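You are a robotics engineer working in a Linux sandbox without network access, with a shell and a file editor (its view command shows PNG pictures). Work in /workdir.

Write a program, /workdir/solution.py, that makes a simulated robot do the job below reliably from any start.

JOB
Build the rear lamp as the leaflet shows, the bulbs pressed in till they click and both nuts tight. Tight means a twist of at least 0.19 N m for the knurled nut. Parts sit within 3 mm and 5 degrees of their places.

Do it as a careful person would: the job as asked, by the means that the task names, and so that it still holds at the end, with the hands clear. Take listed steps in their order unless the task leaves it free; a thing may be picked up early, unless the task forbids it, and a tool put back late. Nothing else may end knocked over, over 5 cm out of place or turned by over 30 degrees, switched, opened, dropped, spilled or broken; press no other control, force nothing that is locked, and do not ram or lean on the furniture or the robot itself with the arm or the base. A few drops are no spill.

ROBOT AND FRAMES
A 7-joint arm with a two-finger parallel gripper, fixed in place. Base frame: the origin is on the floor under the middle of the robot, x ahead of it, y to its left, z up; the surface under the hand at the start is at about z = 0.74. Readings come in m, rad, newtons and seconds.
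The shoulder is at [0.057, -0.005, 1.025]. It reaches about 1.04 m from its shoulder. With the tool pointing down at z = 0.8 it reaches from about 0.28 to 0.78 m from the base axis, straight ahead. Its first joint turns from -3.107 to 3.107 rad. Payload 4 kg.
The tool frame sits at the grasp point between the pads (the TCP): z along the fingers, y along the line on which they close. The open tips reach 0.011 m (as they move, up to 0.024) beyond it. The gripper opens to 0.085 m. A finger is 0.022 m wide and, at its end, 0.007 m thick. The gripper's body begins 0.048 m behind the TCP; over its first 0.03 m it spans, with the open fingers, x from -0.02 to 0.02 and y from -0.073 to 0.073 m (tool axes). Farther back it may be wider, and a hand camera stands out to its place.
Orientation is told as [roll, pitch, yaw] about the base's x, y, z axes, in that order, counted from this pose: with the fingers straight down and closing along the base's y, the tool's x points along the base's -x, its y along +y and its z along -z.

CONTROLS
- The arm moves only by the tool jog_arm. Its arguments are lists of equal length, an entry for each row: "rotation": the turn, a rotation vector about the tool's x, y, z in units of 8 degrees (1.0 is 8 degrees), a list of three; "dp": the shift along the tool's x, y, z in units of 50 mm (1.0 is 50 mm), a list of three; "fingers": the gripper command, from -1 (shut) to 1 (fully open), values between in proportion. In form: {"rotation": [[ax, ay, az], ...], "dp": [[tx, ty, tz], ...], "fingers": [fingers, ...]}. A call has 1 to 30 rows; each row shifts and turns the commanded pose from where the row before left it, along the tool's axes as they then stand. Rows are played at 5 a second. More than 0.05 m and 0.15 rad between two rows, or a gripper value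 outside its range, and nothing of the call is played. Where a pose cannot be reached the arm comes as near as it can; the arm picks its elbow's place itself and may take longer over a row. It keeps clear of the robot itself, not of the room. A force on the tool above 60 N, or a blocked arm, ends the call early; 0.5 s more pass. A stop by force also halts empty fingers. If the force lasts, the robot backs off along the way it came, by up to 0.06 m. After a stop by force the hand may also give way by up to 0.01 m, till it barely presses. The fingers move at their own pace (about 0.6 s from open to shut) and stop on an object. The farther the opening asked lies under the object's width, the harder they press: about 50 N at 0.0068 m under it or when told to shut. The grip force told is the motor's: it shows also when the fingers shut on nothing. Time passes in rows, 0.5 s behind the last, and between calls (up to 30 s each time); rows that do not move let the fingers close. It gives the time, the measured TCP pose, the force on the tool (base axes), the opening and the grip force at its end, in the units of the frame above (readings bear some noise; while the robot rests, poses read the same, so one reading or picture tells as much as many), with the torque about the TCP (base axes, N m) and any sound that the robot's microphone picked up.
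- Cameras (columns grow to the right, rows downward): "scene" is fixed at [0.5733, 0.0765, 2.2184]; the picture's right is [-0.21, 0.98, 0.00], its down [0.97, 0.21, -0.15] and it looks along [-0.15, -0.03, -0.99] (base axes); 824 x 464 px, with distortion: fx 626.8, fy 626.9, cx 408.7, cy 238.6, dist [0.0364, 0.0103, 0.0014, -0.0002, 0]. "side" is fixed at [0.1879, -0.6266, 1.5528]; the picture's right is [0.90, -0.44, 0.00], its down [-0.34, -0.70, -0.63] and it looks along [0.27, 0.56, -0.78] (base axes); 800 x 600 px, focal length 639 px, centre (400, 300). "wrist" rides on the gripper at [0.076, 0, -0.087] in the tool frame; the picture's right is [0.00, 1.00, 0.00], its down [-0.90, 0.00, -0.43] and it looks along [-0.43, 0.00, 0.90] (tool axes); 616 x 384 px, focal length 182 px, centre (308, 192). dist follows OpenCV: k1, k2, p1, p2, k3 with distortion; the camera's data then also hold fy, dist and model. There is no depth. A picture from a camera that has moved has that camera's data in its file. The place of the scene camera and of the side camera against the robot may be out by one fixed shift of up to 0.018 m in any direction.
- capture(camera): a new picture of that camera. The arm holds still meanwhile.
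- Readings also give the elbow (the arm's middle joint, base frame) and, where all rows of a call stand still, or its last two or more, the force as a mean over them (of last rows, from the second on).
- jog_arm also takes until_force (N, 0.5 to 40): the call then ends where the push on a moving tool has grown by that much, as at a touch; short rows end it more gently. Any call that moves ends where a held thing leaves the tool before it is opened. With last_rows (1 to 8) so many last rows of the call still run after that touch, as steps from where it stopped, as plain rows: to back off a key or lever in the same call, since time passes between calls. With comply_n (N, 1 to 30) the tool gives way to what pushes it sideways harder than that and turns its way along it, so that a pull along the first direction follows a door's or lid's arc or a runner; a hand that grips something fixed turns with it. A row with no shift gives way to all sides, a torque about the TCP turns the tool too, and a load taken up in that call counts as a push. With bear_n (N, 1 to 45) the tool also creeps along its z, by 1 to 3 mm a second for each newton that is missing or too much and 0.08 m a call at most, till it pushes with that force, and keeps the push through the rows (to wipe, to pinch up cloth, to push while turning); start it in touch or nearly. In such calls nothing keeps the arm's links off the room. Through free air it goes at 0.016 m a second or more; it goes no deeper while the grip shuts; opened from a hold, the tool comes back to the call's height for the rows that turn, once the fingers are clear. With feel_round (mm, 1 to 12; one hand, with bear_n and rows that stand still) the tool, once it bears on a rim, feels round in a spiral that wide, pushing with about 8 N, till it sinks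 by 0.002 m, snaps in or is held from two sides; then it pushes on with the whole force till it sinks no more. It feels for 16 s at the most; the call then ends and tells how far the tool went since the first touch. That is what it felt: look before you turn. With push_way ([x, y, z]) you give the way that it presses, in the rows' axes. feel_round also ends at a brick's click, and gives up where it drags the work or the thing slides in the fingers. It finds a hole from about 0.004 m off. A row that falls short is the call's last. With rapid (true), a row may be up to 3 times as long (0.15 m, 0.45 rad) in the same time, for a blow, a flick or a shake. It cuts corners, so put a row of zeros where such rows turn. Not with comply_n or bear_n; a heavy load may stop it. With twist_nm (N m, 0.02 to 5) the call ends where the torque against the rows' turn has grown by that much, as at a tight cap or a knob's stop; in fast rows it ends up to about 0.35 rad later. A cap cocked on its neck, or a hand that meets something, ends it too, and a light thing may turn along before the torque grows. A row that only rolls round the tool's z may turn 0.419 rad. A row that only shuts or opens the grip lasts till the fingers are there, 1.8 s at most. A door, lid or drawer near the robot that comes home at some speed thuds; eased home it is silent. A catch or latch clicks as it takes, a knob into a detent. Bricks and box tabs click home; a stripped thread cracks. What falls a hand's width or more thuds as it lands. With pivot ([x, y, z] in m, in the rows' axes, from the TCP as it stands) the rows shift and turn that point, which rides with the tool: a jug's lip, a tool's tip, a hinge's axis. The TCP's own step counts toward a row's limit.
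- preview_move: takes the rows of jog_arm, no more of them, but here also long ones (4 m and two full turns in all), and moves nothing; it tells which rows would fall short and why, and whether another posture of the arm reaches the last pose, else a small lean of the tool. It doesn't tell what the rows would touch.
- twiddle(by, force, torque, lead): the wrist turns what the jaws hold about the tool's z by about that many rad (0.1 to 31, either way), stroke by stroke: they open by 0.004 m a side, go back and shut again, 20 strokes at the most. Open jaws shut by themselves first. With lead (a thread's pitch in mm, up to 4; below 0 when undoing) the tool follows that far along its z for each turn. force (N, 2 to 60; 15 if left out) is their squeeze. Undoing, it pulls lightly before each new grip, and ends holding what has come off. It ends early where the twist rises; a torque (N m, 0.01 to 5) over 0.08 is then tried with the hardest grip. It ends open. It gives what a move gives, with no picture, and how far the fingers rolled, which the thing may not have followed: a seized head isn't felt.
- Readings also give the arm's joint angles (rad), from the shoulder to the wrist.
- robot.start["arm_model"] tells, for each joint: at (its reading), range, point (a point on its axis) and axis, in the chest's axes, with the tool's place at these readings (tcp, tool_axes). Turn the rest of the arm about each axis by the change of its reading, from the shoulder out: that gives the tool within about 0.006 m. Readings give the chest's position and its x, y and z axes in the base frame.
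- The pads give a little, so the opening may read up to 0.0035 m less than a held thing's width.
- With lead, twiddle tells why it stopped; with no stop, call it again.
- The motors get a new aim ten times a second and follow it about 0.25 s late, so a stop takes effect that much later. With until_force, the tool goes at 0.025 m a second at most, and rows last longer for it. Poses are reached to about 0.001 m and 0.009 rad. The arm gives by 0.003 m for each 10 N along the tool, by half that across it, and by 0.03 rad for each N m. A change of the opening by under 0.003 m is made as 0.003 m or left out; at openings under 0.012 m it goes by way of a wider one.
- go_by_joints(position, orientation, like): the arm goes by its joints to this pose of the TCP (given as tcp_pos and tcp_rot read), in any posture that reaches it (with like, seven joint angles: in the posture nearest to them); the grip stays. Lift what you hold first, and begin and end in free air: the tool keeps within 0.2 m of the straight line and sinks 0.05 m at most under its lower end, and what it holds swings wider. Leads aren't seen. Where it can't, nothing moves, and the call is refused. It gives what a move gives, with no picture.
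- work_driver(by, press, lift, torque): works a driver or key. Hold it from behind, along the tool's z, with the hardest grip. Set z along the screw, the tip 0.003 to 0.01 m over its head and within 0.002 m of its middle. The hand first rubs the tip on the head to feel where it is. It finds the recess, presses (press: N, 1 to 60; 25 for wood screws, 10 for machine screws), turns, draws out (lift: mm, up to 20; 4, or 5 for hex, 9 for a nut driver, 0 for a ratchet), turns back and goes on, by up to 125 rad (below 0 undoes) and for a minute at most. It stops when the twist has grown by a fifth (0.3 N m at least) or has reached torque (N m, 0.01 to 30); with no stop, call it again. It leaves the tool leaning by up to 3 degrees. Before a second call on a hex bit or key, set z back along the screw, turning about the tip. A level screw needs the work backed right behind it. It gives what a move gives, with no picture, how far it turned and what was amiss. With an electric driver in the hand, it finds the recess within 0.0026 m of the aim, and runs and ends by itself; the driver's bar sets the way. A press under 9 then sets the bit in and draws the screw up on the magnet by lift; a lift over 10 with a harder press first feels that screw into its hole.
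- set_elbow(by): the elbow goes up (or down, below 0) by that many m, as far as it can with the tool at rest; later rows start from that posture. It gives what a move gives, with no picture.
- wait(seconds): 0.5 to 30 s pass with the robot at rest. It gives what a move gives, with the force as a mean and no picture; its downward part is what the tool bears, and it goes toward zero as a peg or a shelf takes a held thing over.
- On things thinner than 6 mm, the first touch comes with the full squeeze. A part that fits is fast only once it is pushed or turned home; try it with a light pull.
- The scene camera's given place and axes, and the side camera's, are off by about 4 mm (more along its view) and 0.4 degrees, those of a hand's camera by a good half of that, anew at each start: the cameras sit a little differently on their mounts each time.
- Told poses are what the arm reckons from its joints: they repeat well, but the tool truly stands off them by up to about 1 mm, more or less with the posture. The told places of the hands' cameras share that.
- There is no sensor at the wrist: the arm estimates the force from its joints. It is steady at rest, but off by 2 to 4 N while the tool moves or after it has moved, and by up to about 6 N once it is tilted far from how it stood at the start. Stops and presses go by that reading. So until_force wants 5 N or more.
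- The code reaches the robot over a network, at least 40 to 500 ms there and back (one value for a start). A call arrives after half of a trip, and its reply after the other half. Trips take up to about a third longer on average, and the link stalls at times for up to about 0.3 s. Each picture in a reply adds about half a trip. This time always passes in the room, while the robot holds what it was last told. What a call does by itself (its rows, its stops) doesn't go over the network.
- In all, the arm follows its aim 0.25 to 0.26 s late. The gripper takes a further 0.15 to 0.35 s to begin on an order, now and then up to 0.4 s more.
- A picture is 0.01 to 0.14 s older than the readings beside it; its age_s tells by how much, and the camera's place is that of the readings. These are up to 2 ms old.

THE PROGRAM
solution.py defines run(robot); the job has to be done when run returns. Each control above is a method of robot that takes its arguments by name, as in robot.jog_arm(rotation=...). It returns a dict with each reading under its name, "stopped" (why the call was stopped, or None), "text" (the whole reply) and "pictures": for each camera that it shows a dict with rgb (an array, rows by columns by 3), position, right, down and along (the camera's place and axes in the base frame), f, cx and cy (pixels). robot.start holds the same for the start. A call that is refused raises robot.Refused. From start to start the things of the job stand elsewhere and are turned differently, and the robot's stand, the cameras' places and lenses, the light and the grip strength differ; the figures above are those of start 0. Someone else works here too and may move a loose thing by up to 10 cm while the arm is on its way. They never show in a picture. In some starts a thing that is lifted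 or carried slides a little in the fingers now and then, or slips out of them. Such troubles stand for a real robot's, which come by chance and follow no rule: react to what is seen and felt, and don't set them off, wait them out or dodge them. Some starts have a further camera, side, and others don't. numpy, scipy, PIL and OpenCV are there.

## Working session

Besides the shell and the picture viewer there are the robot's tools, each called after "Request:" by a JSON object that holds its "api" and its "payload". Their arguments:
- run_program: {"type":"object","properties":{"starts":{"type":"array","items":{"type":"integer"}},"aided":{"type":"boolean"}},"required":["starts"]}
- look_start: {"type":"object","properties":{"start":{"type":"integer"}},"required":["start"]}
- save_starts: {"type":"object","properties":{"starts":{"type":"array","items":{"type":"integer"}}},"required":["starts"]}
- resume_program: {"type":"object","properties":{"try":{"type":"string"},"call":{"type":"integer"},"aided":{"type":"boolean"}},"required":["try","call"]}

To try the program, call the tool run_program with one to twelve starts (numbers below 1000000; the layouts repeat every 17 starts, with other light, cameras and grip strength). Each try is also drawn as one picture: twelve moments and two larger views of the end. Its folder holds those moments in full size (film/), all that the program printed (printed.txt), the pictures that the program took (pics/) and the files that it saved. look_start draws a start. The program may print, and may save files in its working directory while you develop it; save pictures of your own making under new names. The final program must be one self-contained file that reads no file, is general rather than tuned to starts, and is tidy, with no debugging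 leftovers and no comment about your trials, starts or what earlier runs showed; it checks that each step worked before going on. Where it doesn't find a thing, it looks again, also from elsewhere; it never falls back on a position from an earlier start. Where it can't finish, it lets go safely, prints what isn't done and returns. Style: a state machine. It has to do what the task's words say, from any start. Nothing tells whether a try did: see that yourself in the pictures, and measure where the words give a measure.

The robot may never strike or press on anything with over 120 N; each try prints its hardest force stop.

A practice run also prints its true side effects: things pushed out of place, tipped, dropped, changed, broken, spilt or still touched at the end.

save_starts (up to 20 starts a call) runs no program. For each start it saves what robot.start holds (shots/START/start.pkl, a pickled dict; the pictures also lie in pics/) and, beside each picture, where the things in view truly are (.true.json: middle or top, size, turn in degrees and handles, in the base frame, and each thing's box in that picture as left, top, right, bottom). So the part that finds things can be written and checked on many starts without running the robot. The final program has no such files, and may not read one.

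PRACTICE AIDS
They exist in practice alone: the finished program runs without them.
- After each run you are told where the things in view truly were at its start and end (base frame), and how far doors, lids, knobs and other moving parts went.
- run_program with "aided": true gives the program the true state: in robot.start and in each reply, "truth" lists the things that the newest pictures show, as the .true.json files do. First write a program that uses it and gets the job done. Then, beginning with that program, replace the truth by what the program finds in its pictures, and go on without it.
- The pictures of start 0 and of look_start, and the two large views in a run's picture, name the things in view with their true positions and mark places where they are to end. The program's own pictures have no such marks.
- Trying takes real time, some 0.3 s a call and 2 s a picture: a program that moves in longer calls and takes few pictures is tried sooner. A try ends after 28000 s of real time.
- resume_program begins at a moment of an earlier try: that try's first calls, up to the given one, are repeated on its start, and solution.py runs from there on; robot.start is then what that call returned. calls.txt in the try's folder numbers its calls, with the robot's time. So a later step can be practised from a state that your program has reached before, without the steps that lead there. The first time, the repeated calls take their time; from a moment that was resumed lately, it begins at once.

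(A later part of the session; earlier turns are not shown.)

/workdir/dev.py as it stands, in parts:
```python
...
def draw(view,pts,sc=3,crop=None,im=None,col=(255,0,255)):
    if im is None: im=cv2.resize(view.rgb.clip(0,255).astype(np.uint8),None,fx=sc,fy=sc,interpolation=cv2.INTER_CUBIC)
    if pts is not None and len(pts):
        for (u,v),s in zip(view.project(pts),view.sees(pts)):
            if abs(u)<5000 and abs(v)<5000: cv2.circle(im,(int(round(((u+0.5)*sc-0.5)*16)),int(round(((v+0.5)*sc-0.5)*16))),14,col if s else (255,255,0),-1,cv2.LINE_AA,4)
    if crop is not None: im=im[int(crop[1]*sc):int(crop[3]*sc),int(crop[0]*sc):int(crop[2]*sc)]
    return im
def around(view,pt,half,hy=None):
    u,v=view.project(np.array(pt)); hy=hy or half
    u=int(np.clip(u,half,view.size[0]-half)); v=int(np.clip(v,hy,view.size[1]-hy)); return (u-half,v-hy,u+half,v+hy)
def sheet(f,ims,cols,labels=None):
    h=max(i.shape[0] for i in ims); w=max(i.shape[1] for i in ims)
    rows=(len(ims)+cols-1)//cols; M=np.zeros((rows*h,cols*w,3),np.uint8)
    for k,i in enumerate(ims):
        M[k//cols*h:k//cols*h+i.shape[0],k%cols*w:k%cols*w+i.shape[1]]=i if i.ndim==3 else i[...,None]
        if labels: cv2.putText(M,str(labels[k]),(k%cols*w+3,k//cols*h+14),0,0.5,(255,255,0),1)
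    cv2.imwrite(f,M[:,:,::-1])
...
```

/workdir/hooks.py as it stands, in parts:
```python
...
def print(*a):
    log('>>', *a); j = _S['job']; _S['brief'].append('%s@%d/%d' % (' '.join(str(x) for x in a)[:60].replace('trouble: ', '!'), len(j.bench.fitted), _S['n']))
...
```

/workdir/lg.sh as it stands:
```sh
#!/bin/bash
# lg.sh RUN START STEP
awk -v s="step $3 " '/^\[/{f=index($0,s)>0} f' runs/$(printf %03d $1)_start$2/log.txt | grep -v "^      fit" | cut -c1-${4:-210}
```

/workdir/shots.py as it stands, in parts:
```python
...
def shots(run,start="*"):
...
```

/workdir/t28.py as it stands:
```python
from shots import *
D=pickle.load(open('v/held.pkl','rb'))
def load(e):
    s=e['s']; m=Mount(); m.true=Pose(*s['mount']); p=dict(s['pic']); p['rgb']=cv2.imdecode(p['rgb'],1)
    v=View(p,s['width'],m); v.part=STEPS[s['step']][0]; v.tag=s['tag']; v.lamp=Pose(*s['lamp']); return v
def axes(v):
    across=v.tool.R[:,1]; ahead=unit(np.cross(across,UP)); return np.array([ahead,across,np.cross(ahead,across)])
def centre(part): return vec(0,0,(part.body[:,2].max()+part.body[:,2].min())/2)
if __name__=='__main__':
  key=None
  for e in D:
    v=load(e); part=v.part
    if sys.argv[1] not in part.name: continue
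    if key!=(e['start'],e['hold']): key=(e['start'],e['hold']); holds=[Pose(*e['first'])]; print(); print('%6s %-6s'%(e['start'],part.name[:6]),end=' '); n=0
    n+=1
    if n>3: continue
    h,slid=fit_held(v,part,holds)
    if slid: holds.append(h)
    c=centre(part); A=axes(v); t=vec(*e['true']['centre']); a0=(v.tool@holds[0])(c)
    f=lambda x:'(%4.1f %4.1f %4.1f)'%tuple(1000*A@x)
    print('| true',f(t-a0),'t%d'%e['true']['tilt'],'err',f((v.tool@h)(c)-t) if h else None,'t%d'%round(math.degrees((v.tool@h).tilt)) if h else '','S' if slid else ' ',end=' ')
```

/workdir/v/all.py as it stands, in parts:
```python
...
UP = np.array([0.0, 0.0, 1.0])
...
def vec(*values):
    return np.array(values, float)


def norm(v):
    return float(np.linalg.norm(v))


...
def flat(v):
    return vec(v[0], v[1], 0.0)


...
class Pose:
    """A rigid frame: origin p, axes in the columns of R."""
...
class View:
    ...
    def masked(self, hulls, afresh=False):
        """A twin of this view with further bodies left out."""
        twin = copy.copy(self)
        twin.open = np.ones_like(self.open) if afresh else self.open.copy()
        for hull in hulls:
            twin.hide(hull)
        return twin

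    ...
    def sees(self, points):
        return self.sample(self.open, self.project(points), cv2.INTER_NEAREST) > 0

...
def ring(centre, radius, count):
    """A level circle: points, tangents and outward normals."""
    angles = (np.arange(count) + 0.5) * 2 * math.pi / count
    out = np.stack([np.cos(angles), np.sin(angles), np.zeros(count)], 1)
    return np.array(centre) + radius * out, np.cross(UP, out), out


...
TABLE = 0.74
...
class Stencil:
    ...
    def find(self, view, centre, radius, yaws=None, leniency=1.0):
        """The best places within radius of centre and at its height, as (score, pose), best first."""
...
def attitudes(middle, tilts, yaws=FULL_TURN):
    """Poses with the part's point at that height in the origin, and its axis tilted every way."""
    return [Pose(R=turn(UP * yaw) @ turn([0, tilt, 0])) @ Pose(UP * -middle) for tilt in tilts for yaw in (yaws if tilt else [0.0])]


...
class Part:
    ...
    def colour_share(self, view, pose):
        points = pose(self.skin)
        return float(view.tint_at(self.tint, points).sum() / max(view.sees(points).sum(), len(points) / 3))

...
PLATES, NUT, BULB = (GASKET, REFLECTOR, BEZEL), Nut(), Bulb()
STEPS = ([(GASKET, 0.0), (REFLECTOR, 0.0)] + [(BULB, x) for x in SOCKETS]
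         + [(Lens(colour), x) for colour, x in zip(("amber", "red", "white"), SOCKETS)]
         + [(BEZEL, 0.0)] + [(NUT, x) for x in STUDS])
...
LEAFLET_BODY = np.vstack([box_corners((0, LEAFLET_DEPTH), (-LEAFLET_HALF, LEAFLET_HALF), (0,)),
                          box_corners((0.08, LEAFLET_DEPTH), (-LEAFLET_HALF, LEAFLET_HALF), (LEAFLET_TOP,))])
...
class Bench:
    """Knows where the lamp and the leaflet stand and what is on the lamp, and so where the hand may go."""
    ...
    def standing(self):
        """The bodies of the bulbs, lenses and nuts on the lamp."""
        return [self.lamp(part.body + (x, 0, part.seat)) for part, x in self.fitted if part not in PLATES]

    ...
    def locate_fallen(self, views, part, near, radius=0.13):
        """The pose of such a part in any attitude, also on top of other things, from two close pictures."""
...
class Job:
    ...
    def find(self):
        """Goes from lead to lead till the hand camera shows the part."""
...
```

```bash
cd /workdir && ./lg.sh 31 91 10 190 | grep -v "None None \[(\[0.364, 0.47., 0.80.\], 0)\]" | grep -v "^\[recover\|^\[plan\|^\[take\|height\|lined up" | head -110
```

```text
[find] step 10 call 559 shot 125 t=1134 p=[0.363 0.47  0.866] q=[ 0.9  0.8 -0.2  1.3  0.2  1.1 -0.1]
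    found nut [0.303  0.3487 0.7476] tilt 0.00 [([0.304, 0.348, 0.748], 0), ([0.364, 0.47, 0.805], 0)] cpu 1.5
    grasp 99 cost 0.00 risk 0.00 ease 0.77 pitch 0.00 w 0.026/0.044 rest None plates 0 cpu 0.6
      #581 jog_arm t=1169 p=[0.3041, 0.3488, 0.8005] F=[0.9, 0.4, 0.6] T=[-0.09, -0.09, -0.2] w=0.0228/0 stop='stopped in row 7: the held thing left the tool; the commanded pose is now the m
>> trouble: the part left the fingers
[find] step 10 call 583 shot 131 t=1172 p=[0.304 0.349 0.851] q=[ 0.5  0.6 -0.7  1.8  0.5  0.8  1.2]
      fallen near [0.304  0.3489 0.8005] -> None None [([0.3, 0.343, 0.751], 42), ([0.364, 0.47, 0.805], 0)] cpu 2.9
      fallen near [0.434  0.3489 0.8005] -> None None [([0.3, 0.343, 0.751], 42), ([0.364, 0.47, 0.805], 0)] cpu 2.9
      fallen near [0.369  0.4615 0.8005] -> None None [([0.3, 0.343, 0.751], 42), ([0.364, 0.47, 0.805], 0)] cpu 3.0
      fallen near [0.239  0.4615 0.8005] -> None None [([0.3, 0.343, 0.751], 42), ([0.364, 0.47, 0.805], 0)] cpu 2.8
      fallen near [0.174  0.3489 0.8005] -> None None [([0.3, 0.343, 0.751], 42), ([0.364, 0.47, 0.805], 0)] cpu 3.0
      fallen near [0.239  0.2363 0.8005] -> None None [([0.3, 0.343, 0.751], 42), ([0.364, 0.47, 0.805], 0)] cpu 3.1
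      fallen near [0.369  0.2363 0.8005] -> None None [([0.3, 0.343, 0.751], 42), ([0.364, 0.47, 0.805], 0)] cpu 2.8
      fallen near [0.0772 0.5735 0.7717] -> None None [([0.3, 0.343, 0.751], 42), ([0.364, 0.47, 0.805], 0)] cpu 2.3
      fallen near [0.2186 0.4321 0.7717] -> None None [([0.3, 0.343, 0.751], 42), ([0.364, 0.47, 0.805], 0)] cpu 2.9
      fallen near [0.3601 0.2907 0.7717] -> None None [([0.3, 0.343, 0.751], 42), ([0.364, 0.47, 0.805], 0)] cpu 2.9
      fallen near [0.5016 0.1494 0.7717] -> None None [([0.3, 0.343, 0.751], 42), ([0.364, 0.47, 0.805], 0)] cpu 3.0
      fallen near [0.6431 0.008  0.7717] -> None None [([0.3, 0.343, 0.751], 42), ([0.364, 0.47, 0.805], 0)] cpu 3.0
      fallen near [ 0.7846 -0.1334  0.7717] -> None None [([0.3, 0.343, 0.751], 42), ([0.364, 0.47, 0.805], 0)] cpu 2.9
      fallen near [0.9613 0.0435 0.7717] -> None None [([0.3, 0.343, 0.751], 42), ([0.364, 0.47, 0.805], 0)] cpu 3.1
      fallen near [0.8198 0.1849 0.7717] -> None None [([0.3, 0.343, 0.751], 42), ([0.364, 0.47, 0.805], 0)] cpu 0.2
      fallen near [0.6783 0.3262 0.7717] -> None None [([0.3, 0.343, 0.751], 42), ([0.364, 0.47, 0.805], 0)] cpu 2.8
      fallen near [0.5368 0.4676 0.7717] -> None None [([0.3, 0.343, 0.751], 42), ([0.364, 0.47, 0.805], 0)] cpu 3.1
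      fallen near [0.3953 0.6089 0.7717] -> None None [([0.3, 0.343, 0.751], 42), ([0.364, 0.47, 0.805], 0)] cpu 3.1
      fallen near [0.2539 0.7503 0.7717] -> None None [([0.3, 0.343, 0.751], 42), ([0.364, 0.47, 0.805], 0)] cpu 0.2
      fallen near [0.0983 0.7361 0.7717] -> None None [([0.3, 0.343, 0.751], 42), ([0.364, 0.47, 0.805], 0)] cpu 2.7
      fallen near [0.2398 0.5947 0.7717] -> None None [([0.3, 0.343, 0.751], 42), ([0.364, 0.47, 0.805], 0)] cpu 3.1
      fallen near [0.5227 0.312  0.7717] -> None None [([0.3, 0.343, 0.751], 42), ([0.364, 0.47, 0.805], 0)] cpu 2.9
      fallen near [0.6642 0.1706 0.7717] -> None None [([0.3, 0.343, 0.751], 42), ([0.364, 0.47, 0.805], 0)] cpu 2.9
      fallen near [0.8057 0.0293 0.7717] -> None None [([0.3, 0.343, 0.751], 42), ([0.364, 0.47, 0.805], 0)] cpu 3.0
>> trouble: the nut is not in sight
[find] step 10 call 742 shot 187 t=1473 p=[ 0.768 -0.062  0.894] q=[-0.2  0.8 -0.1  1.1  0.1  0.8  0.1]
      fallen near [0.304  0.3489 0.8005] -> None None [([0.3, 0.343, 0.751], 42), ([0.364, 0.47, 0.805], 0)] cpu 3.1
      fallen near [0.434  0.3489 0.8005] -> None None [([0.3, 0.343, 0.751], 42), ([0.364, 0.47, 0.805], 0)] cpu 3.0
      fallen near [0.369  0.4615 0.8005] -> None None [([0.3, 0.343, 0.751], 42), ([0.364, 0.47, 0.805], 0)] cpu 3.2
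      fallen near [0.239  0.4615 0.8005] -> None None [([0.3, 0.343, 0.751], 42), ([0.364, 0.47, 0.805], 0)] cpu 3.0
      fallen near [0.174  0.3489 0.8005] -> None None [([0.3, 0.343, 0.751], 42), ([0.364, 0.47, 0.805], 0)] cpu 3.1
      fallen near [0.239  0.2363 0.8005] -> None None [([0.3, 0.343, 0.751], 42), ([0.364, 0.47, 0.805], 0)] cpu 3.0
      fallen near [0.369  0.2363 0.8005] -> None None [([0.3, 0.343, 0.751], 42), ([0.364, 0.47, 0.805], 0)] cpu 3.1
      fallen near [0.0772 0.5735 0.7717] -> None None [([0.3, 0.343, 0.751], 42), ([0.364, 0.47, 0.805], 0)] cpu 3.0
      fallen near [0.2186 0.4321 0.7717] -> None None [([0.3, 0.343, 0.751], 42), ([0.364, 0.47, 0.805], 0)] cpu 3.1
      fallen near [0.3601 0.2907 0.7717] -> None None [([0.3, 0.343, 0.751], 42), ([0.364, 0.47, 0.805], 0)] cpu 2.7
      fallen near [0.5016 0.1494 0.7717] -> None None [([0.3, 0.343, 0.751], 42), ([0.364, 0.47, 0.805], 0)] cpu 2.8
      fallen near [0.6431 0.008  0.7717] -> None None [([0.3, 0.343, 0.751], 42), ([0.364, 0.47, 0.805], 0)] cpu 2.9
      fallen near [ 0.7846 -0.1334  0.7717] -> None None [([0.3, 0.343, 0.751], 42), ([0.364, 0.47, 0.805], 0)] cpu 2.9
      fallen near [0.9613 0.0435 0.7717] -> None None [([0.3, 0.343, 0.751], 42), ([0.364, 0.47, 0.805], 0)] cpu 3.1
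      fallen near [0.8198 0.1849 0.7717] -> None None [([0.3, 0.343, 0.751], 42), ([0.364, 0.47, 0.805], 0)] cpu 0.2
      fallen near [0.6783 0.3262 0.7717] -> None None [([0.3, 0.343, 0.751], 42), ([0.364, 0.47, 0.805], 0)] cpu 2.9
      fallen near [0.5368 0.4676 0.7717] -> None None [([0.3, 0.343, 0.751], 42), ([0.364, 0.47, 0.805], 0)] cpu 2.8
      fallen near [0.3953 0.6089 0.7717] -> None None [([0.3, 0.343, 0.751], 42), ([0.364, 0.47, 0.805], 0)] cpu 2.8
      fallen near [0.2539 0.7503 0.7717] -> None None [([0.3, 0.343, 0.751], 42), ([0.364, 0.47, 0.805], 0)] cpu 0.2
      fallen near [0.0983 0.7361 0.7717] -> None None [([0.3, 0.343, 0.751], 42), ([0.364, 0.47, 0.805], 0)] cpu 2.7
      fallen near [0.2398 0.5947 0.7717] -> None None [([0.3, 0.343, 0.751], 42), ([0.364, 0.47, 0.805], 0)] cpu 2.9
      fallen near [0.5227 0.312  0.7717] -> None None [([0.3, 0.343, 0.751], 42), ([0.364, 0.47, 0.805], 0)] cpu 2.8
      fallen near [0.6642 0.1706 0.7717] -> None None [([0.3, 0.343, 0.751], 42), ([0.364, 0.47, 0.805], 0)] cpu 2.9
      fallen near [0.8057 0.0293 0.7717] -> None None [([0.3, 0.343, 0.751], 42), ([0.364, 0.47, 0.805], 0)] cpu 2.3
>> trouble: the nut is not in sight
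[find] step 10 call 905 shot 243 t=1780 p=[ 0.767 -0.062  0.896] q=[-0.2  0.8 -0.2  1.1  0.1  0.8  0.1]
      fallen near [0.304  0.3489 0.8005] -> None None [([0.3, 0.343, 0.751], 42), ([0.364, 0.47, 0.805], 0)] cpu 3.1
    found nut [0.2985 0.3427 0.7477] tilt 0.00 [([0.3, 0.343, 0.751], 42), ([0.364, 0.47, 0.805], 0)] cpu 3.6
    grasp 90 cost 0.00 risk 0.00 ease 0.71 pitch 0.00 w 0.026/0.044 rest None plates 0 cpu 0.4
[bring] step 10 call 924 shot 247 t=1816 p=[0.298 0.342 0.8  ] q=[ 0.6  0.7 -0.6  1.9  0.6  0.7  0.6]
    INJECTED DROP at [0.3458 0.3442 0.8187] [0.0479 0.1023 0.047 ]
>> trouble: the part left the fingers
      #927 jog_arm t=1825 p=[0.3453, 0.3438, 0.7639] F=[1.8, -1.6, 3.7] T=[0.09, 0.14, -0.05] w=0.0231/0 stop='touch' heard=None 
[find] step 10 call 929 shot 247 t=1828 p=[0.346 0.344 0.824] q=[ 0.6  0.7 -0.4  1.8  0.4  0.8  0.2]
      fallen near [0.3458 0.3442 0.8187] -> [0.3311 0.4063 0.7504] [-0.0374  0.0082 -0.9993] [([0.331, 0.406, 0.748], 180), ([0.364, 0.47, 0.805], 0)] cpu 2.9
      fallen near [0.3313 0.4062 0.7581] -> [0.3311 0.4063 0.7488] [-0.0186 -0.0144 -0.9997] [([0.331, 0.406, 0.748], 180), ([0.364, 0.47, 0.805], 0)] cpu 2.8
    found nut [0.3311 0.4063 0.7488] tilt 3.12 [([0.331, 0.406, 0.748], 180), ([0.364, 0.47, 0.805], 0)] cpu 6.6
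    grasp 61 cost 1.60 risk 5.99 ease 0.34 pitch 0.80 w 0.026/0.044 rest [0.2687 0.5736 0.7534] plates 0 cpu 1.0
      #949 jog_arm t=1864 p=[0.3179, 0.4057, 0.7714] F=[2.1, -1.9, 2.8] T=[0.02, 0.31, 0.09] w=0.0440/0 stop='touch' heard=None 
>> trouble: something is in the way at the nut
[find] step 10 call 950 shot 254 t=1866 p=[0.317 0.406 0.821] q=[ 1.9  0.8  0.6  2.   0.9  0.5 -2.3]
      fallen near [0.3312 0.4064 0.7565] -> [0.3312 0.4062 0.7501] [-0.0166 -0.0231 -0.9996] [([0.331, 0.406, 0.748], 180), ([0.364, 0.47, 0.805], 0)] cpu 2.8
    found nut [0.3312 0.4062 0.7501] tilt 3.11 [([0.331, 0.406, 0.748], 180), ([0.364, 0.47, 0.805], 0)] cpu 3.3
    grasp 61 cost 1.60 risk 5.71 ease 0.35 pitch 0.80 w 0.026/0.044 rest [0.2687 0.5737 0.7534] plates 0 cpu 0.9
      #964 jog_arm t=1893 p=[0.3166, 0.4069, 0.7713] F=[2.2, -1.2, 1.6] T=[0.02, 0.25, 0.13] w=0.0440/0 stop='touch' heard=None 
[lay_down] step 10 call 972 shot 260 t=1904 p=[0.319 0.406 0.798] q=[ 1.9  0.9  0.6  2.   0.9  0.4 -2.4]
      #973 jog_arm t=1908 p=[0.2803, 0.573, 0.7946] F=[2.8, -3.1, 1.6] T=[0.41, 0.03, -0.5] w=0.0236/0 stop='stopped in row 16: the held thing left the tool; the commanded pose is now the me
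>> trouble: the part left the fingers
[find] step 10 call 975 shot 260 t=1912 p=[0.28  0.572 0.844] q=[ 0.9  1.3 -0.4  0.5 -0.2  1.8 -1. ]
      fallen near [0.2804 0.5729 0.7944] -> [0.2157 0.5431 0.7513] [-0.0381 -0.0175 -0.9991] [([0.215, 0.543, 0.748], 180), ([0.364, 0.47, 0.805], 0)] cpu 2.7
      fallen near [0.216  0.5432 0.7589] -> [0.2154 0.543  0.7512] [-0.0294 -0.0178 -0.9994] [([0.215, 0.543, 0.748], 180), ([0.364, 0.47, 0.805], 0)] cpu 2.6
    found nut [0.2154 0.543  0.7512] tilt 3.11 [([0.215, 0.543, 0.748], 180), ([0.364, 0.47, 0.805], 0)] cpu 6.2
    grasp 49 cost 0.80 risk 0.00 ease 1.00 pitch 0.40 w 0.026/0.044 rest [0.6641 0.0357 0.7534] plates 0 cpu 2.0
      #1001 jog_arm t=1959 p=[0.2222, 0.5386, 0.7815] F=[4.1, -2.2, 1.3] T=[0.33, 0.36, -0.15] w=0.0224/0 stop='stopped in row 3: the held thing left the tool; the commanded pose is now the 
>> trouble: the part left the fingers
[find] step 10 call 1003 shot 268 t=1962 p=[0.222 0.539 0.831] q=[ 0.9  0.8 -0.2  1.4 -0.3  0.9 -1.4]
      fallen near [0.2222 0.5386 0.7815] -> [0.2139 0.5445 0.7515] [-0.0406 -0.005  -0.9992] [([0.214, 0.544, 0.748], 180), ([0.364, 0.47, 0.805], 0)] cpu 2.8
    found nut [0.2139 0.5445 0.7515] tilt 3.10 [([0.214, 0.544, 0.748], 180), ([0.364, 0.47, 0.805], 0)] cpu 3.3
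    grasp 4 cost 0.80 risk 0.00 ease 1.00 pitch 0.40 w 0.026/0.044 rest [0.6643 0.0357 0.7534] plates 0 cpu 2.2
>> trouble: the fingers did not close on the nut
[find] step 10 call 1027 shot 274 t=2006 p=[0.204 0.545 0.823] q=[ 1.2  0.9 -0.6  1.4  1.   1.1  1. ]
      fallen near [0.2142 0.5446 0.7591] -> [0.2155 0.5463 0.7517] [-0.0258 -0.002  -0.9997] [] cpu 2.8
    found nut [0.2155 0.5463 0.7517] tilt 3.12 [] cpu 3.2
    grasp 94 cost 0.80 risk 0.00 ease 1.00 pitch 0.40 w 0.026/0.044 rest [0.6645 0.0357 0.7534] plates 0 cpu 2.1
>> trouble: the fingers did not close on the nut
[find] step 10 call 1049 shot 280 t=2045 p=[0.211 0.555 0.823] q=[ 1.3  1.1 -0.5  0.8  0.6  1.6  0.4]
      fallen near [0.2157 0.5463 0.7594] -> [0.2153 0.5459 0.7506] [-0.0274 -0.028  -0.9992] [([0.216, 0.546, 0.748], 180), ([0.364, 0.47, 0.805], 0)] cpu 2.7
    found nut [0.2153 0.5459 0.7506] tilt 3.10 [([0.216, 0.546, 0.748], 180), ([0.364, 0.47, 0.805], 0)] cpu 3.1
    grasp 103 cost 0.80 risk 0.01 ease 1.00 pitch 0.40 w 0.026/0.044 rest [0.6646 0.0357 0.7534] plates 0 cpu 2.1
[lay_down] step 10 call 1070 shot 286 t=2081 p=[0.208 0.55  0.802] q=[ 1.3  1.  -0.5  1.2  0.8  1.4  0.7]
      #1072 jog_arm t=2091 p=[0.6641, 0.0219, 0.7626] F=[2.5, -3.1, 1.3] T=[0.04, -0.1, 0.02] w=0.0252/17 stop='touch' heard=None 
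[find] step 10 call 1074 shot 286 t=2094 p=[0.664 0.023 0.823] q=[-0.8  1.6 -1.3  0.9  0.3  1.4  1.7]
      fallen near [0.6646 0.0357 0.7534] -> None None [([0.665, 0.044, 0.753], 90), ([0.364, 0.47, 0.805], 0)] cpu 2.7
    found nut [0.6649 0.0433 0.7477] tilt 0.00 [([0.665, 0.044, 0.753], 90), ([0.364, 0.47, 0.805], 0)] cpu 3.2
    grasp 18 cost 0.00 risk 0.00 ease 1.00 pitch 0.00 w 0.026/0.044 rest None plates 0 cpu 0.5
[bring] step 10 call 1091 shot 290 t=2129 p=[0.664 0.046 0.8  ] q=[ 0.1  0.9  0.1  1.2 -0.1  1.  -2.1]
      held [-0.3 -0.  21.8] now [ 0.  -0.   0.3] 0.3  TRUE [ 1.  -0.4 -5. ] 90
[insert] step 10 call 1097 shot 291 t=2141 p=[0.54  0.295 0.841] q=[ 0.2  0.9 -0.6  1.3  0.5  1.1 -0.1]
```

```bash
cd /workdir && cat > t53.py <<'E'
from shots import *
# pairs of looks at a nut, with the truth
D=[]
for d in sorted(sum((glob.glob(f'runs/{r}_*') for r in sys.argv[2:]),[])):
    st=int(d.split('start')[1]); S=pickle.load(open(d+'/shots.pkl','rb')); n={}
    for i in range(len(S)-1):
        a,b=S[i],S[i+1]
        if a['tag']==b['tag']=='find wrist' and a['step']>=9 and a['truth'] and np.abs(vec(*a['pic']['along'])-b['pic']['along']).max()<0.02 and b['call']-a['call']<5 and 0.04<norm(vec(*a['pic']['position'])-b['pic']['position'])<0.11:
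            c=vec(*a['pic']['position'])
            for t in a['truth']:
                key=(tuple(np.round(t['centre'],2)),t['tilt'])
                if 'nut' in t['name'] and 0.73<t['centre'][2]<0.79 and norm(flat(vec(*t['centre'])-c))<0.1 and n.get(key,0)<2:
                    n[key]=n.get(key,0)+1; D.append(dict(start=st,i=i,a=a,b=b,true=t))
pickle.dump(D,open(sys.argv[1],'wb')); print(len(D),sum(d['true']['tilt']>10 for d in D))
E
python3 t53.py v/nuts3.pkl 031; cat > t54.py <<'E'
from t28 import *
def cases(files=('v/nuts.pkl','v/nuts2.pkl','v/nuts3.pkl'),every=3):
    for f in files:
        n=0
        for e in pickle.load(open(f,'rb')):
            V=[load(dict(s=e[k])) for k in 'ab']; t=e['true']; c=vec(*t['centre'])
            if not all(v.sees(c+ring((0,0,0),0.015,12)[0]).all() for v in V): continue
            if t['tilt']==0:
                n+=1
                if n%every: continue
            b=Bench(); b.lamp=V[0].lamp; b.leaflet=Pose(*e['a']['leaflet']); b.fitted=STEPS[:9] if 'nuts2' not in f else []
            yield e,V,t,c,b
def show(p,c): return 'None' if p is None else 'tilt %3d err %s'%(math.degrees(math.acos(min(1,p.R[2,2]))),((p((0,0,0.0085))-c)*1000).round(1))
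if __name__=='__main__':
  ims=[];L=[]
  for e,V,t,c,b in cases(('v/nuts3.pkl',),100):
    p=b.locate_fallen(V,NUT,c,0.03)
    print(e['start'],e['i'],'true',t['tilt'],t.get('yaw'),'| fallen',show(p,c),flush=True)
    if t['tilt']<170:
        ims+=[draw(v,None,4,around(v,c,25)) for v in V]; L+=[f"{e['start']}/{e['i']} {t['tilt']}",'None' if p is None else 'ok']
  sheet('v/a.png',ims,8,L)
E
python3 t54.py
```

```text
51 15
89 104 true 90 -121.0 | fallen tilt  90 err [ 0.1 -0.8  0. ]
89 110 true 90 180.0 | fallen tilt  90 err [-0.2 -0.7  0. ]
89 123 true 90 180.0 | fallen tilt  90 err [ 0.4 -0.7  0. ]
91 131 true 42 -91.0 | fallen None
91 247 true 180 -175.0 | fallen tilt 177 err [0.  0.3 1.6]
91 249 true 180 -175.0 | fallen tilt 178 err [0.1 0.2 0. ]
91 260 true 180 -149.0 | fallen tilt 177 err [0.6 0.1 2.4]
91 262 true 180 -149.0 | fallen tilt 178 err [ 0.3 -0.   2.3]
91 268 true 180 -148.0 | fallen tilt 177 err [-0.1  0.5  2.6]
91 280 true 180 -150.0 | fallen tilt 178 err [-0.7 -0.1  2. ]
91 286 true 90 180.0 | fallen tilt  90 err [-0.4  0.5  0. ]
91 301 true 90 -171.0 | fallen tilt  90 err [-0.5  0.1  0. ]
95 161 true 90 0.0 | fallen tilt  90 err [ 1.  -1.8  0. ]
95 165 true 90 -11.0 | fallen tilt  90 err [ 0.2 -1.8  0. ]
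```

View /workdir/v/a.png

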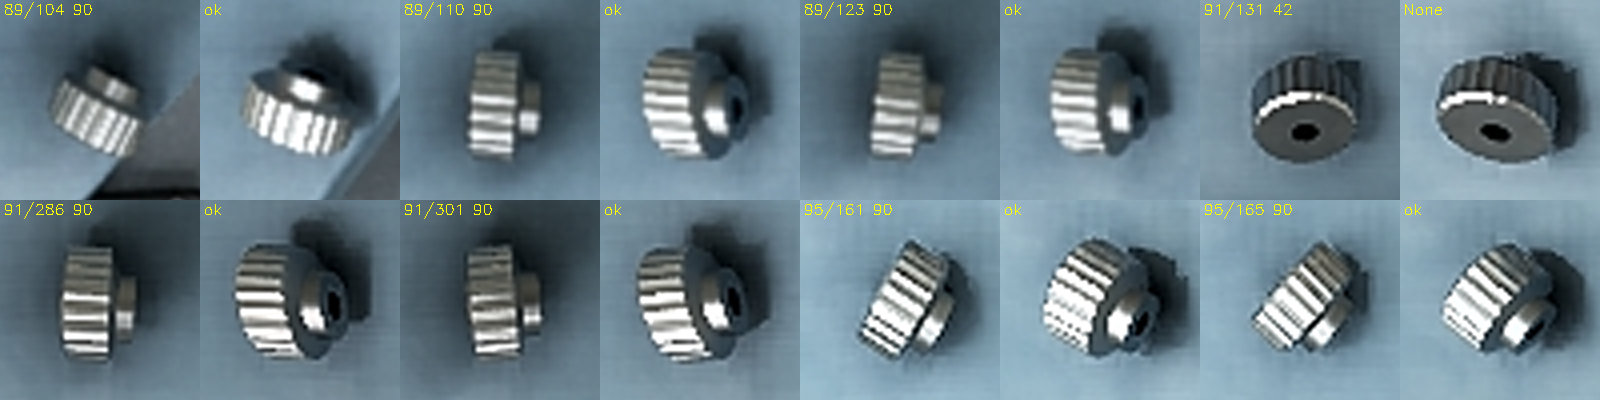

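```bash
cd /workdir && cat > t55.py <<'E'
from t54 import *
for e,V,t,c,b in cases(('v/nuts3.pkl',),100):
    if t['tilt']>170: continue
    part=NUT; views=[view.masked(b.standing()+[b.leaflet(LEAFLET_BODY)]) for view in V]
    spots = [(score * min(part.colour_share(view, spot @ part.attitudes[0]) for view in views), score, spot)
                 for height in np.arange(0.008, 0.085, 0.007)
                 for score, spot in part.blob.find(views[0], flat(c) + UP * (TABLE + height), 0.13)]
    print(e['start'],e['i'],t['tilt'],show(b.locate_fallen(V,NUT,c),c))
    print('   ',[(round(s,2),round(s0,2),((p.p-c)*1000).round().astype(int).tolist()) for s,s0,p in sorted(spots,key=lambda s:-s[0])[:8]])
E
python3 t55.py
```

```text
89 104 90 tilt  90 err [ 0.1 -0.8  0. ]
    [(0.37, 0.48, [-6, 1, -5]), (0.33, 0.46, [-5, 1, 2]), (0.31, 0.43, [-3, 0, 9]), (0.31, 0.36, [-118, -40, 9]), (0.31, 0.36, [-112, -40, 16]), (0.31, 0.37, [-98, -38, 37]), (0.31, 0.37, [-108, -39, 23]), (0.31, 0.35, [-123, -42, -5])]
89 110 90 tilt  90 err [-0.2 -0.7  0. ]
    [(0.3, 0.38, [-106, -48, 51]), (0.3, 0.38, [-114, -50, 44]), (0.29, 0.38, [-118, -51, 37]), (0.27, 0.36, [-120, -50, 30]), (0.26, 0.31, [-120, -50, 72]), (0.24, 0.35, [-4, 0, 2]), (0.24, 0.37, [-4, 2, -5]), (0.23, 0.23, [-60, -92, 58])]
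89 123 90 None
    [(0.33, 0.43, [-118, -42, 30]), (0.32, 0.43, [-123, -42, 23]), (0.32, 0.43, [-112, -40, 37]), (0.32, 0.43, [-106, -39, 44]), (0.32, 0.42, [-102, -38, 51]), (0.29, 0.36, [-120, -42, 65]), (0.29, 0.35, [-114, -40, 72]), (0.27, 0.27, [-112, -64, 9])]
91 131 42 None
    [(0.65, 0.65, [-77, -39, 67]), (0.64, 0.64, [-70, -35, 74]), (0.64, 0.64, [-81, -42, 60]), (0.63, 0.63, [-87, -46, 53]), (0.62, 0.62, [-90, -49, 46]), (0.61, 0.61, [-96, -54, 39]), (0.6, 0.6, [-99, -57, 32]), (0.58, 0.58, [-104, -60, 25])]
91 286 90 tilt  90 err [-0.4  0.5  0. ]
    [(0.39, 0.39, [-116, -42, 65]), (0.39, 0.39, [-121, -44, 58]), (0.34, 0.34, [-121, -45, 51]), (0.29, 0.39, [-108, -40, 72]), (0.22, 0.25, [-1, 3, 2]), (0.22, 0.26, [-116, -58, 44]), (0.18, 0.25, [-1, 3, 9]), (0.18, 0.18, [-68, -108, 51])]
91 301 90 tilt  90 err [-0.4 -0.3  1. ]
    [(0.39, 0.39, [-125, -36, 58]), (0.39, 0.39, [-117, -34, 65]), (0.31, 0.37, [-125, -36, 51]), (0.29, 0.39, [-110, -33, 72]), (0.22, 0.3, [-123, -42, 44]), (0.21, 0.26, [-1, 2, 9]), (0.19, 0.26, [-4, 0, 2]), (0.19, 0.19, [-72, -108, 37])]
95 161 90 None
    [(0.67, 0.67, [-96, -24, 72]), (0.66, 0.66, [-102, -25, 65]), (0.64, 0.64, [-111, -28, 58]), (0.64, 0.64, [-122, -32, 51]), (0.62, 0.62, [-124, -33, 44]), (0.51, 0.51, [-126, -32, 37]), (0.5, 0.5, [-120, -30, 30]), (0.49, 0.49, [-126, -32, 23])]
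95 165 90 None
    [(0.66, 0.66, [-91, -18, 72]), (0.64, 0.64, [-99, -21, 65]), (0.64, 0.64, [-124, -28, 44]), (0.64, 0.64, [-118, -27, 51]), (0.64, 0.64, [-111, -24, 58]), (0.57, 0.57, [-126, -30, 37]), (0.5, 0.5, [-117, -25, 30]), (0.49, 0.49, [-122, -27, 23])]
```

```bash
cd /workdir && cat > t56.py <<'E'
from t54 import *
ims=[]
for e,V,t,c,b in cases(('v/nuts3.pkl',),100):
    if (e['start'],e['i']) not in ((95,161),(91,131),(89,123)): continue
    for v in V:
        im=draw(v,np.array([c+vec(-0.1,-0.03,0.06)]),1); im[v.open==0]//=2
        ims.append(im)
V=shots(31,95); ims+=[draw(V[i],np.array([[0.976,-0.131,0.754]]),1) for i in (172,173)]
sheet('v/a.png',ims,2)
E
python3 t56.py
```

```text
(no output)
```

View /workdir/v/a.png

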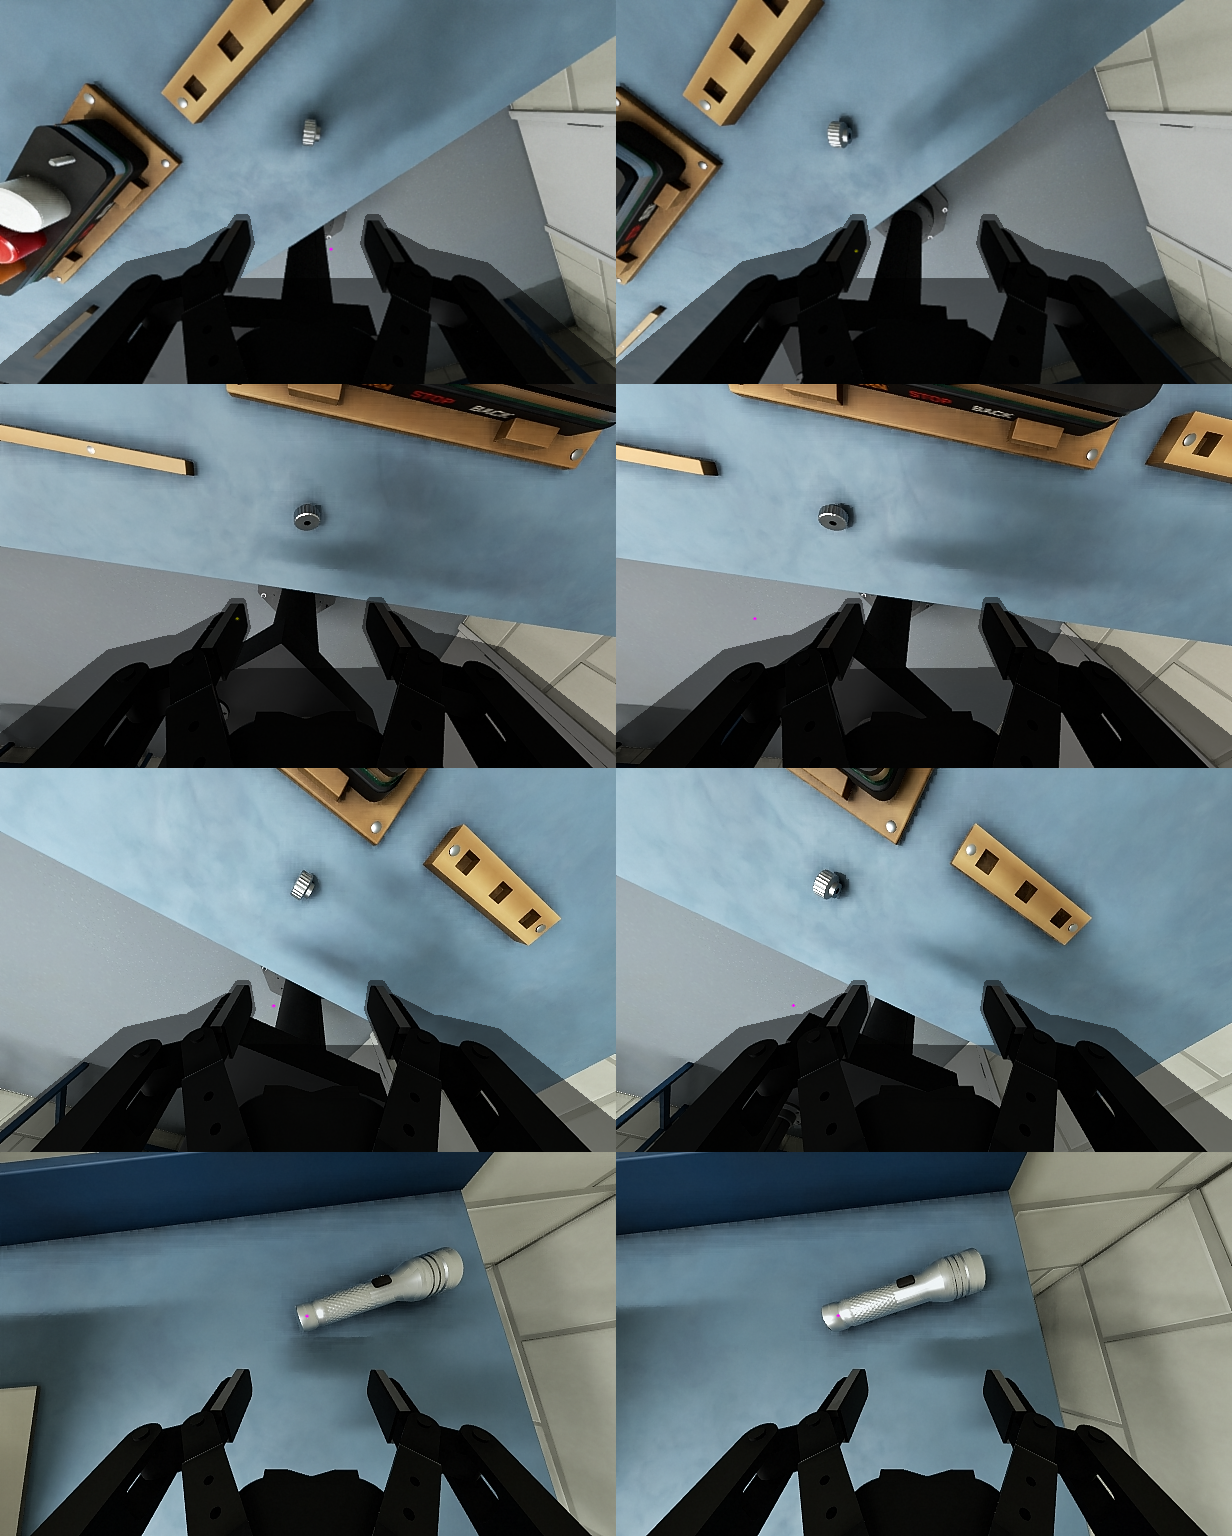

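```bash
cd /workdir && python3 - <<'E'
import pickle
first,S=pickle.load(open('runs/031_start90/snaps.pkl','rb'))
for k in (412,455,460): 
    a=S[k][1][2]; print(k,S[k][0],a['reply']['text'][:700]); print(a['aim'][2]['p'], a['aim'][2]['R'].round(2)); print(a['pose'][2]['R'].round(2))
print(first['arm_model']['range'])
E
```

```text
412 recover clock: 719.2
tcp_pos: [-0.0768, 0.3822, 1.1206]
tcp_rot: [0.001, 0.499, -1.192]
wrist_force: [-0.6, 1.4, 1.5]
torque: [-0.32, -0.04, -0.04]
width: 0.078
gripper_force: 0.0
joint angles: [-0.117, 0.195, -2.159, 1.833, 0.241, 0.927, -0.157]
elbow: [0.134, -0.0238, 1.4389]
out of reach, approached as far as the arm can: row 1 (row 1: the arm would meet the robot's body; short by 0.011 m and 0.017 rad)
joints allow a turn about the tool's z of: [1.222, -0.698]
chest position: [0.0001, 0.0001, 1.0247]
chest axes: [[1.0, 0.0, 0.0], [0.0, 1.0, 0.0], [0.0, 0.0, 1.0]]
[-0.08359634  0.37342195  1.12      ] [[-0.32  0.93 -0.17]
 [ 0.82  0.36  0.45]
 [ 0.48  0.   -0.88]]
[[-0.32  0.93 -0.18]
 [ 0.82  0.37  0.44]
 [ 0.48  0.   -0.88]]
455 recover clock: 799.9
tcp_pos: [-0.0764, 0.3813, 1.1209]
tcp_rot: [0.007, 0.489, -1.189]
wrist_force: [-0.5, 1.6, 0.8]
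torque: [-0.25, -0.01, -0.15]
width: 0.078
gripper_force: 0.0
joint angles: [-0.045, 0.208, -2.117, 1.826, 0.276, 0.948, -0.192]
elbow: [0.141, -0.0191, 1.4381]
out of reach, approached as far as the arm can: row 1 (row 1: the arm would meet the robot's body; short by 0.011 m and 0.017 rad)
joints allow a turn about the tool's z of: [1.396, -0.524]
chest position: [0.0001, 0.0001, 1.0247]
chest axes: [[1.0, 0.0, 0.0], [0.0, 1.0, 0.0], [0.0, 0.0, 1.0]]
[-0.08359634  0.37342195  1.12      ] [[-0.32  0.93 -0.17]
 [ 0.82  0.36  0.45]
 [ 0.48 -0.   -0.88]]
[[-0.33  0.93 -0.17]
 [ 0.82  0.37  0.44]
 [ 0.47  0.01 -0.88]]
460 recover clock: 810.5
tcp_pos: [-0.0761, 0.38, 1.1133]
tcp_rot: [0.002, 0.492, -1.19]
wrist_force: [-1.4, 0.7, 2.1]
torque: [-0.22, -0.24, -0.09]
width: 0.078
gripper_force: 0.1
joint angles: [-0.033, 0.215, -2.107, 1.852, 0.286, 0.92, -0.206]
elbow: [0.1441, -0.018, 1.4371]
out of reach, approached as far as the arm can: row 1 (row 1: the arm would meet the robot's body; short by 0.012 m and 0.017 rad)
joints allow a turn about the tool's z of: [1.396, -0.524]
chest position: [0.0001, 0.0001, 1.0247]
chest axes: [[1.0, 0.0, 0.0], [0.0, 1.0, 0.0], [0.0, 0.0, 1.0]]
[-0.08359634  0.37342195  1.12      ] [[-0.32  0.93 -0.17]
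 [ 0.82  0.36  0.45]
 [ 0.48  0.   -0.88]]
[[-0.33  0.93 -0.17]
 [ 0.82  0.37  0.44]
 [ 0.47  0.   -0.88]]
[[-3.05433, 3.05433], [-2.19911, 2.19911], [-3.05433, 3.05433], [0.03491, 2.53073], [-3.05433, 3.05433], [-2.04204, 2.04204], [-3.05433, 3.05433]]
```

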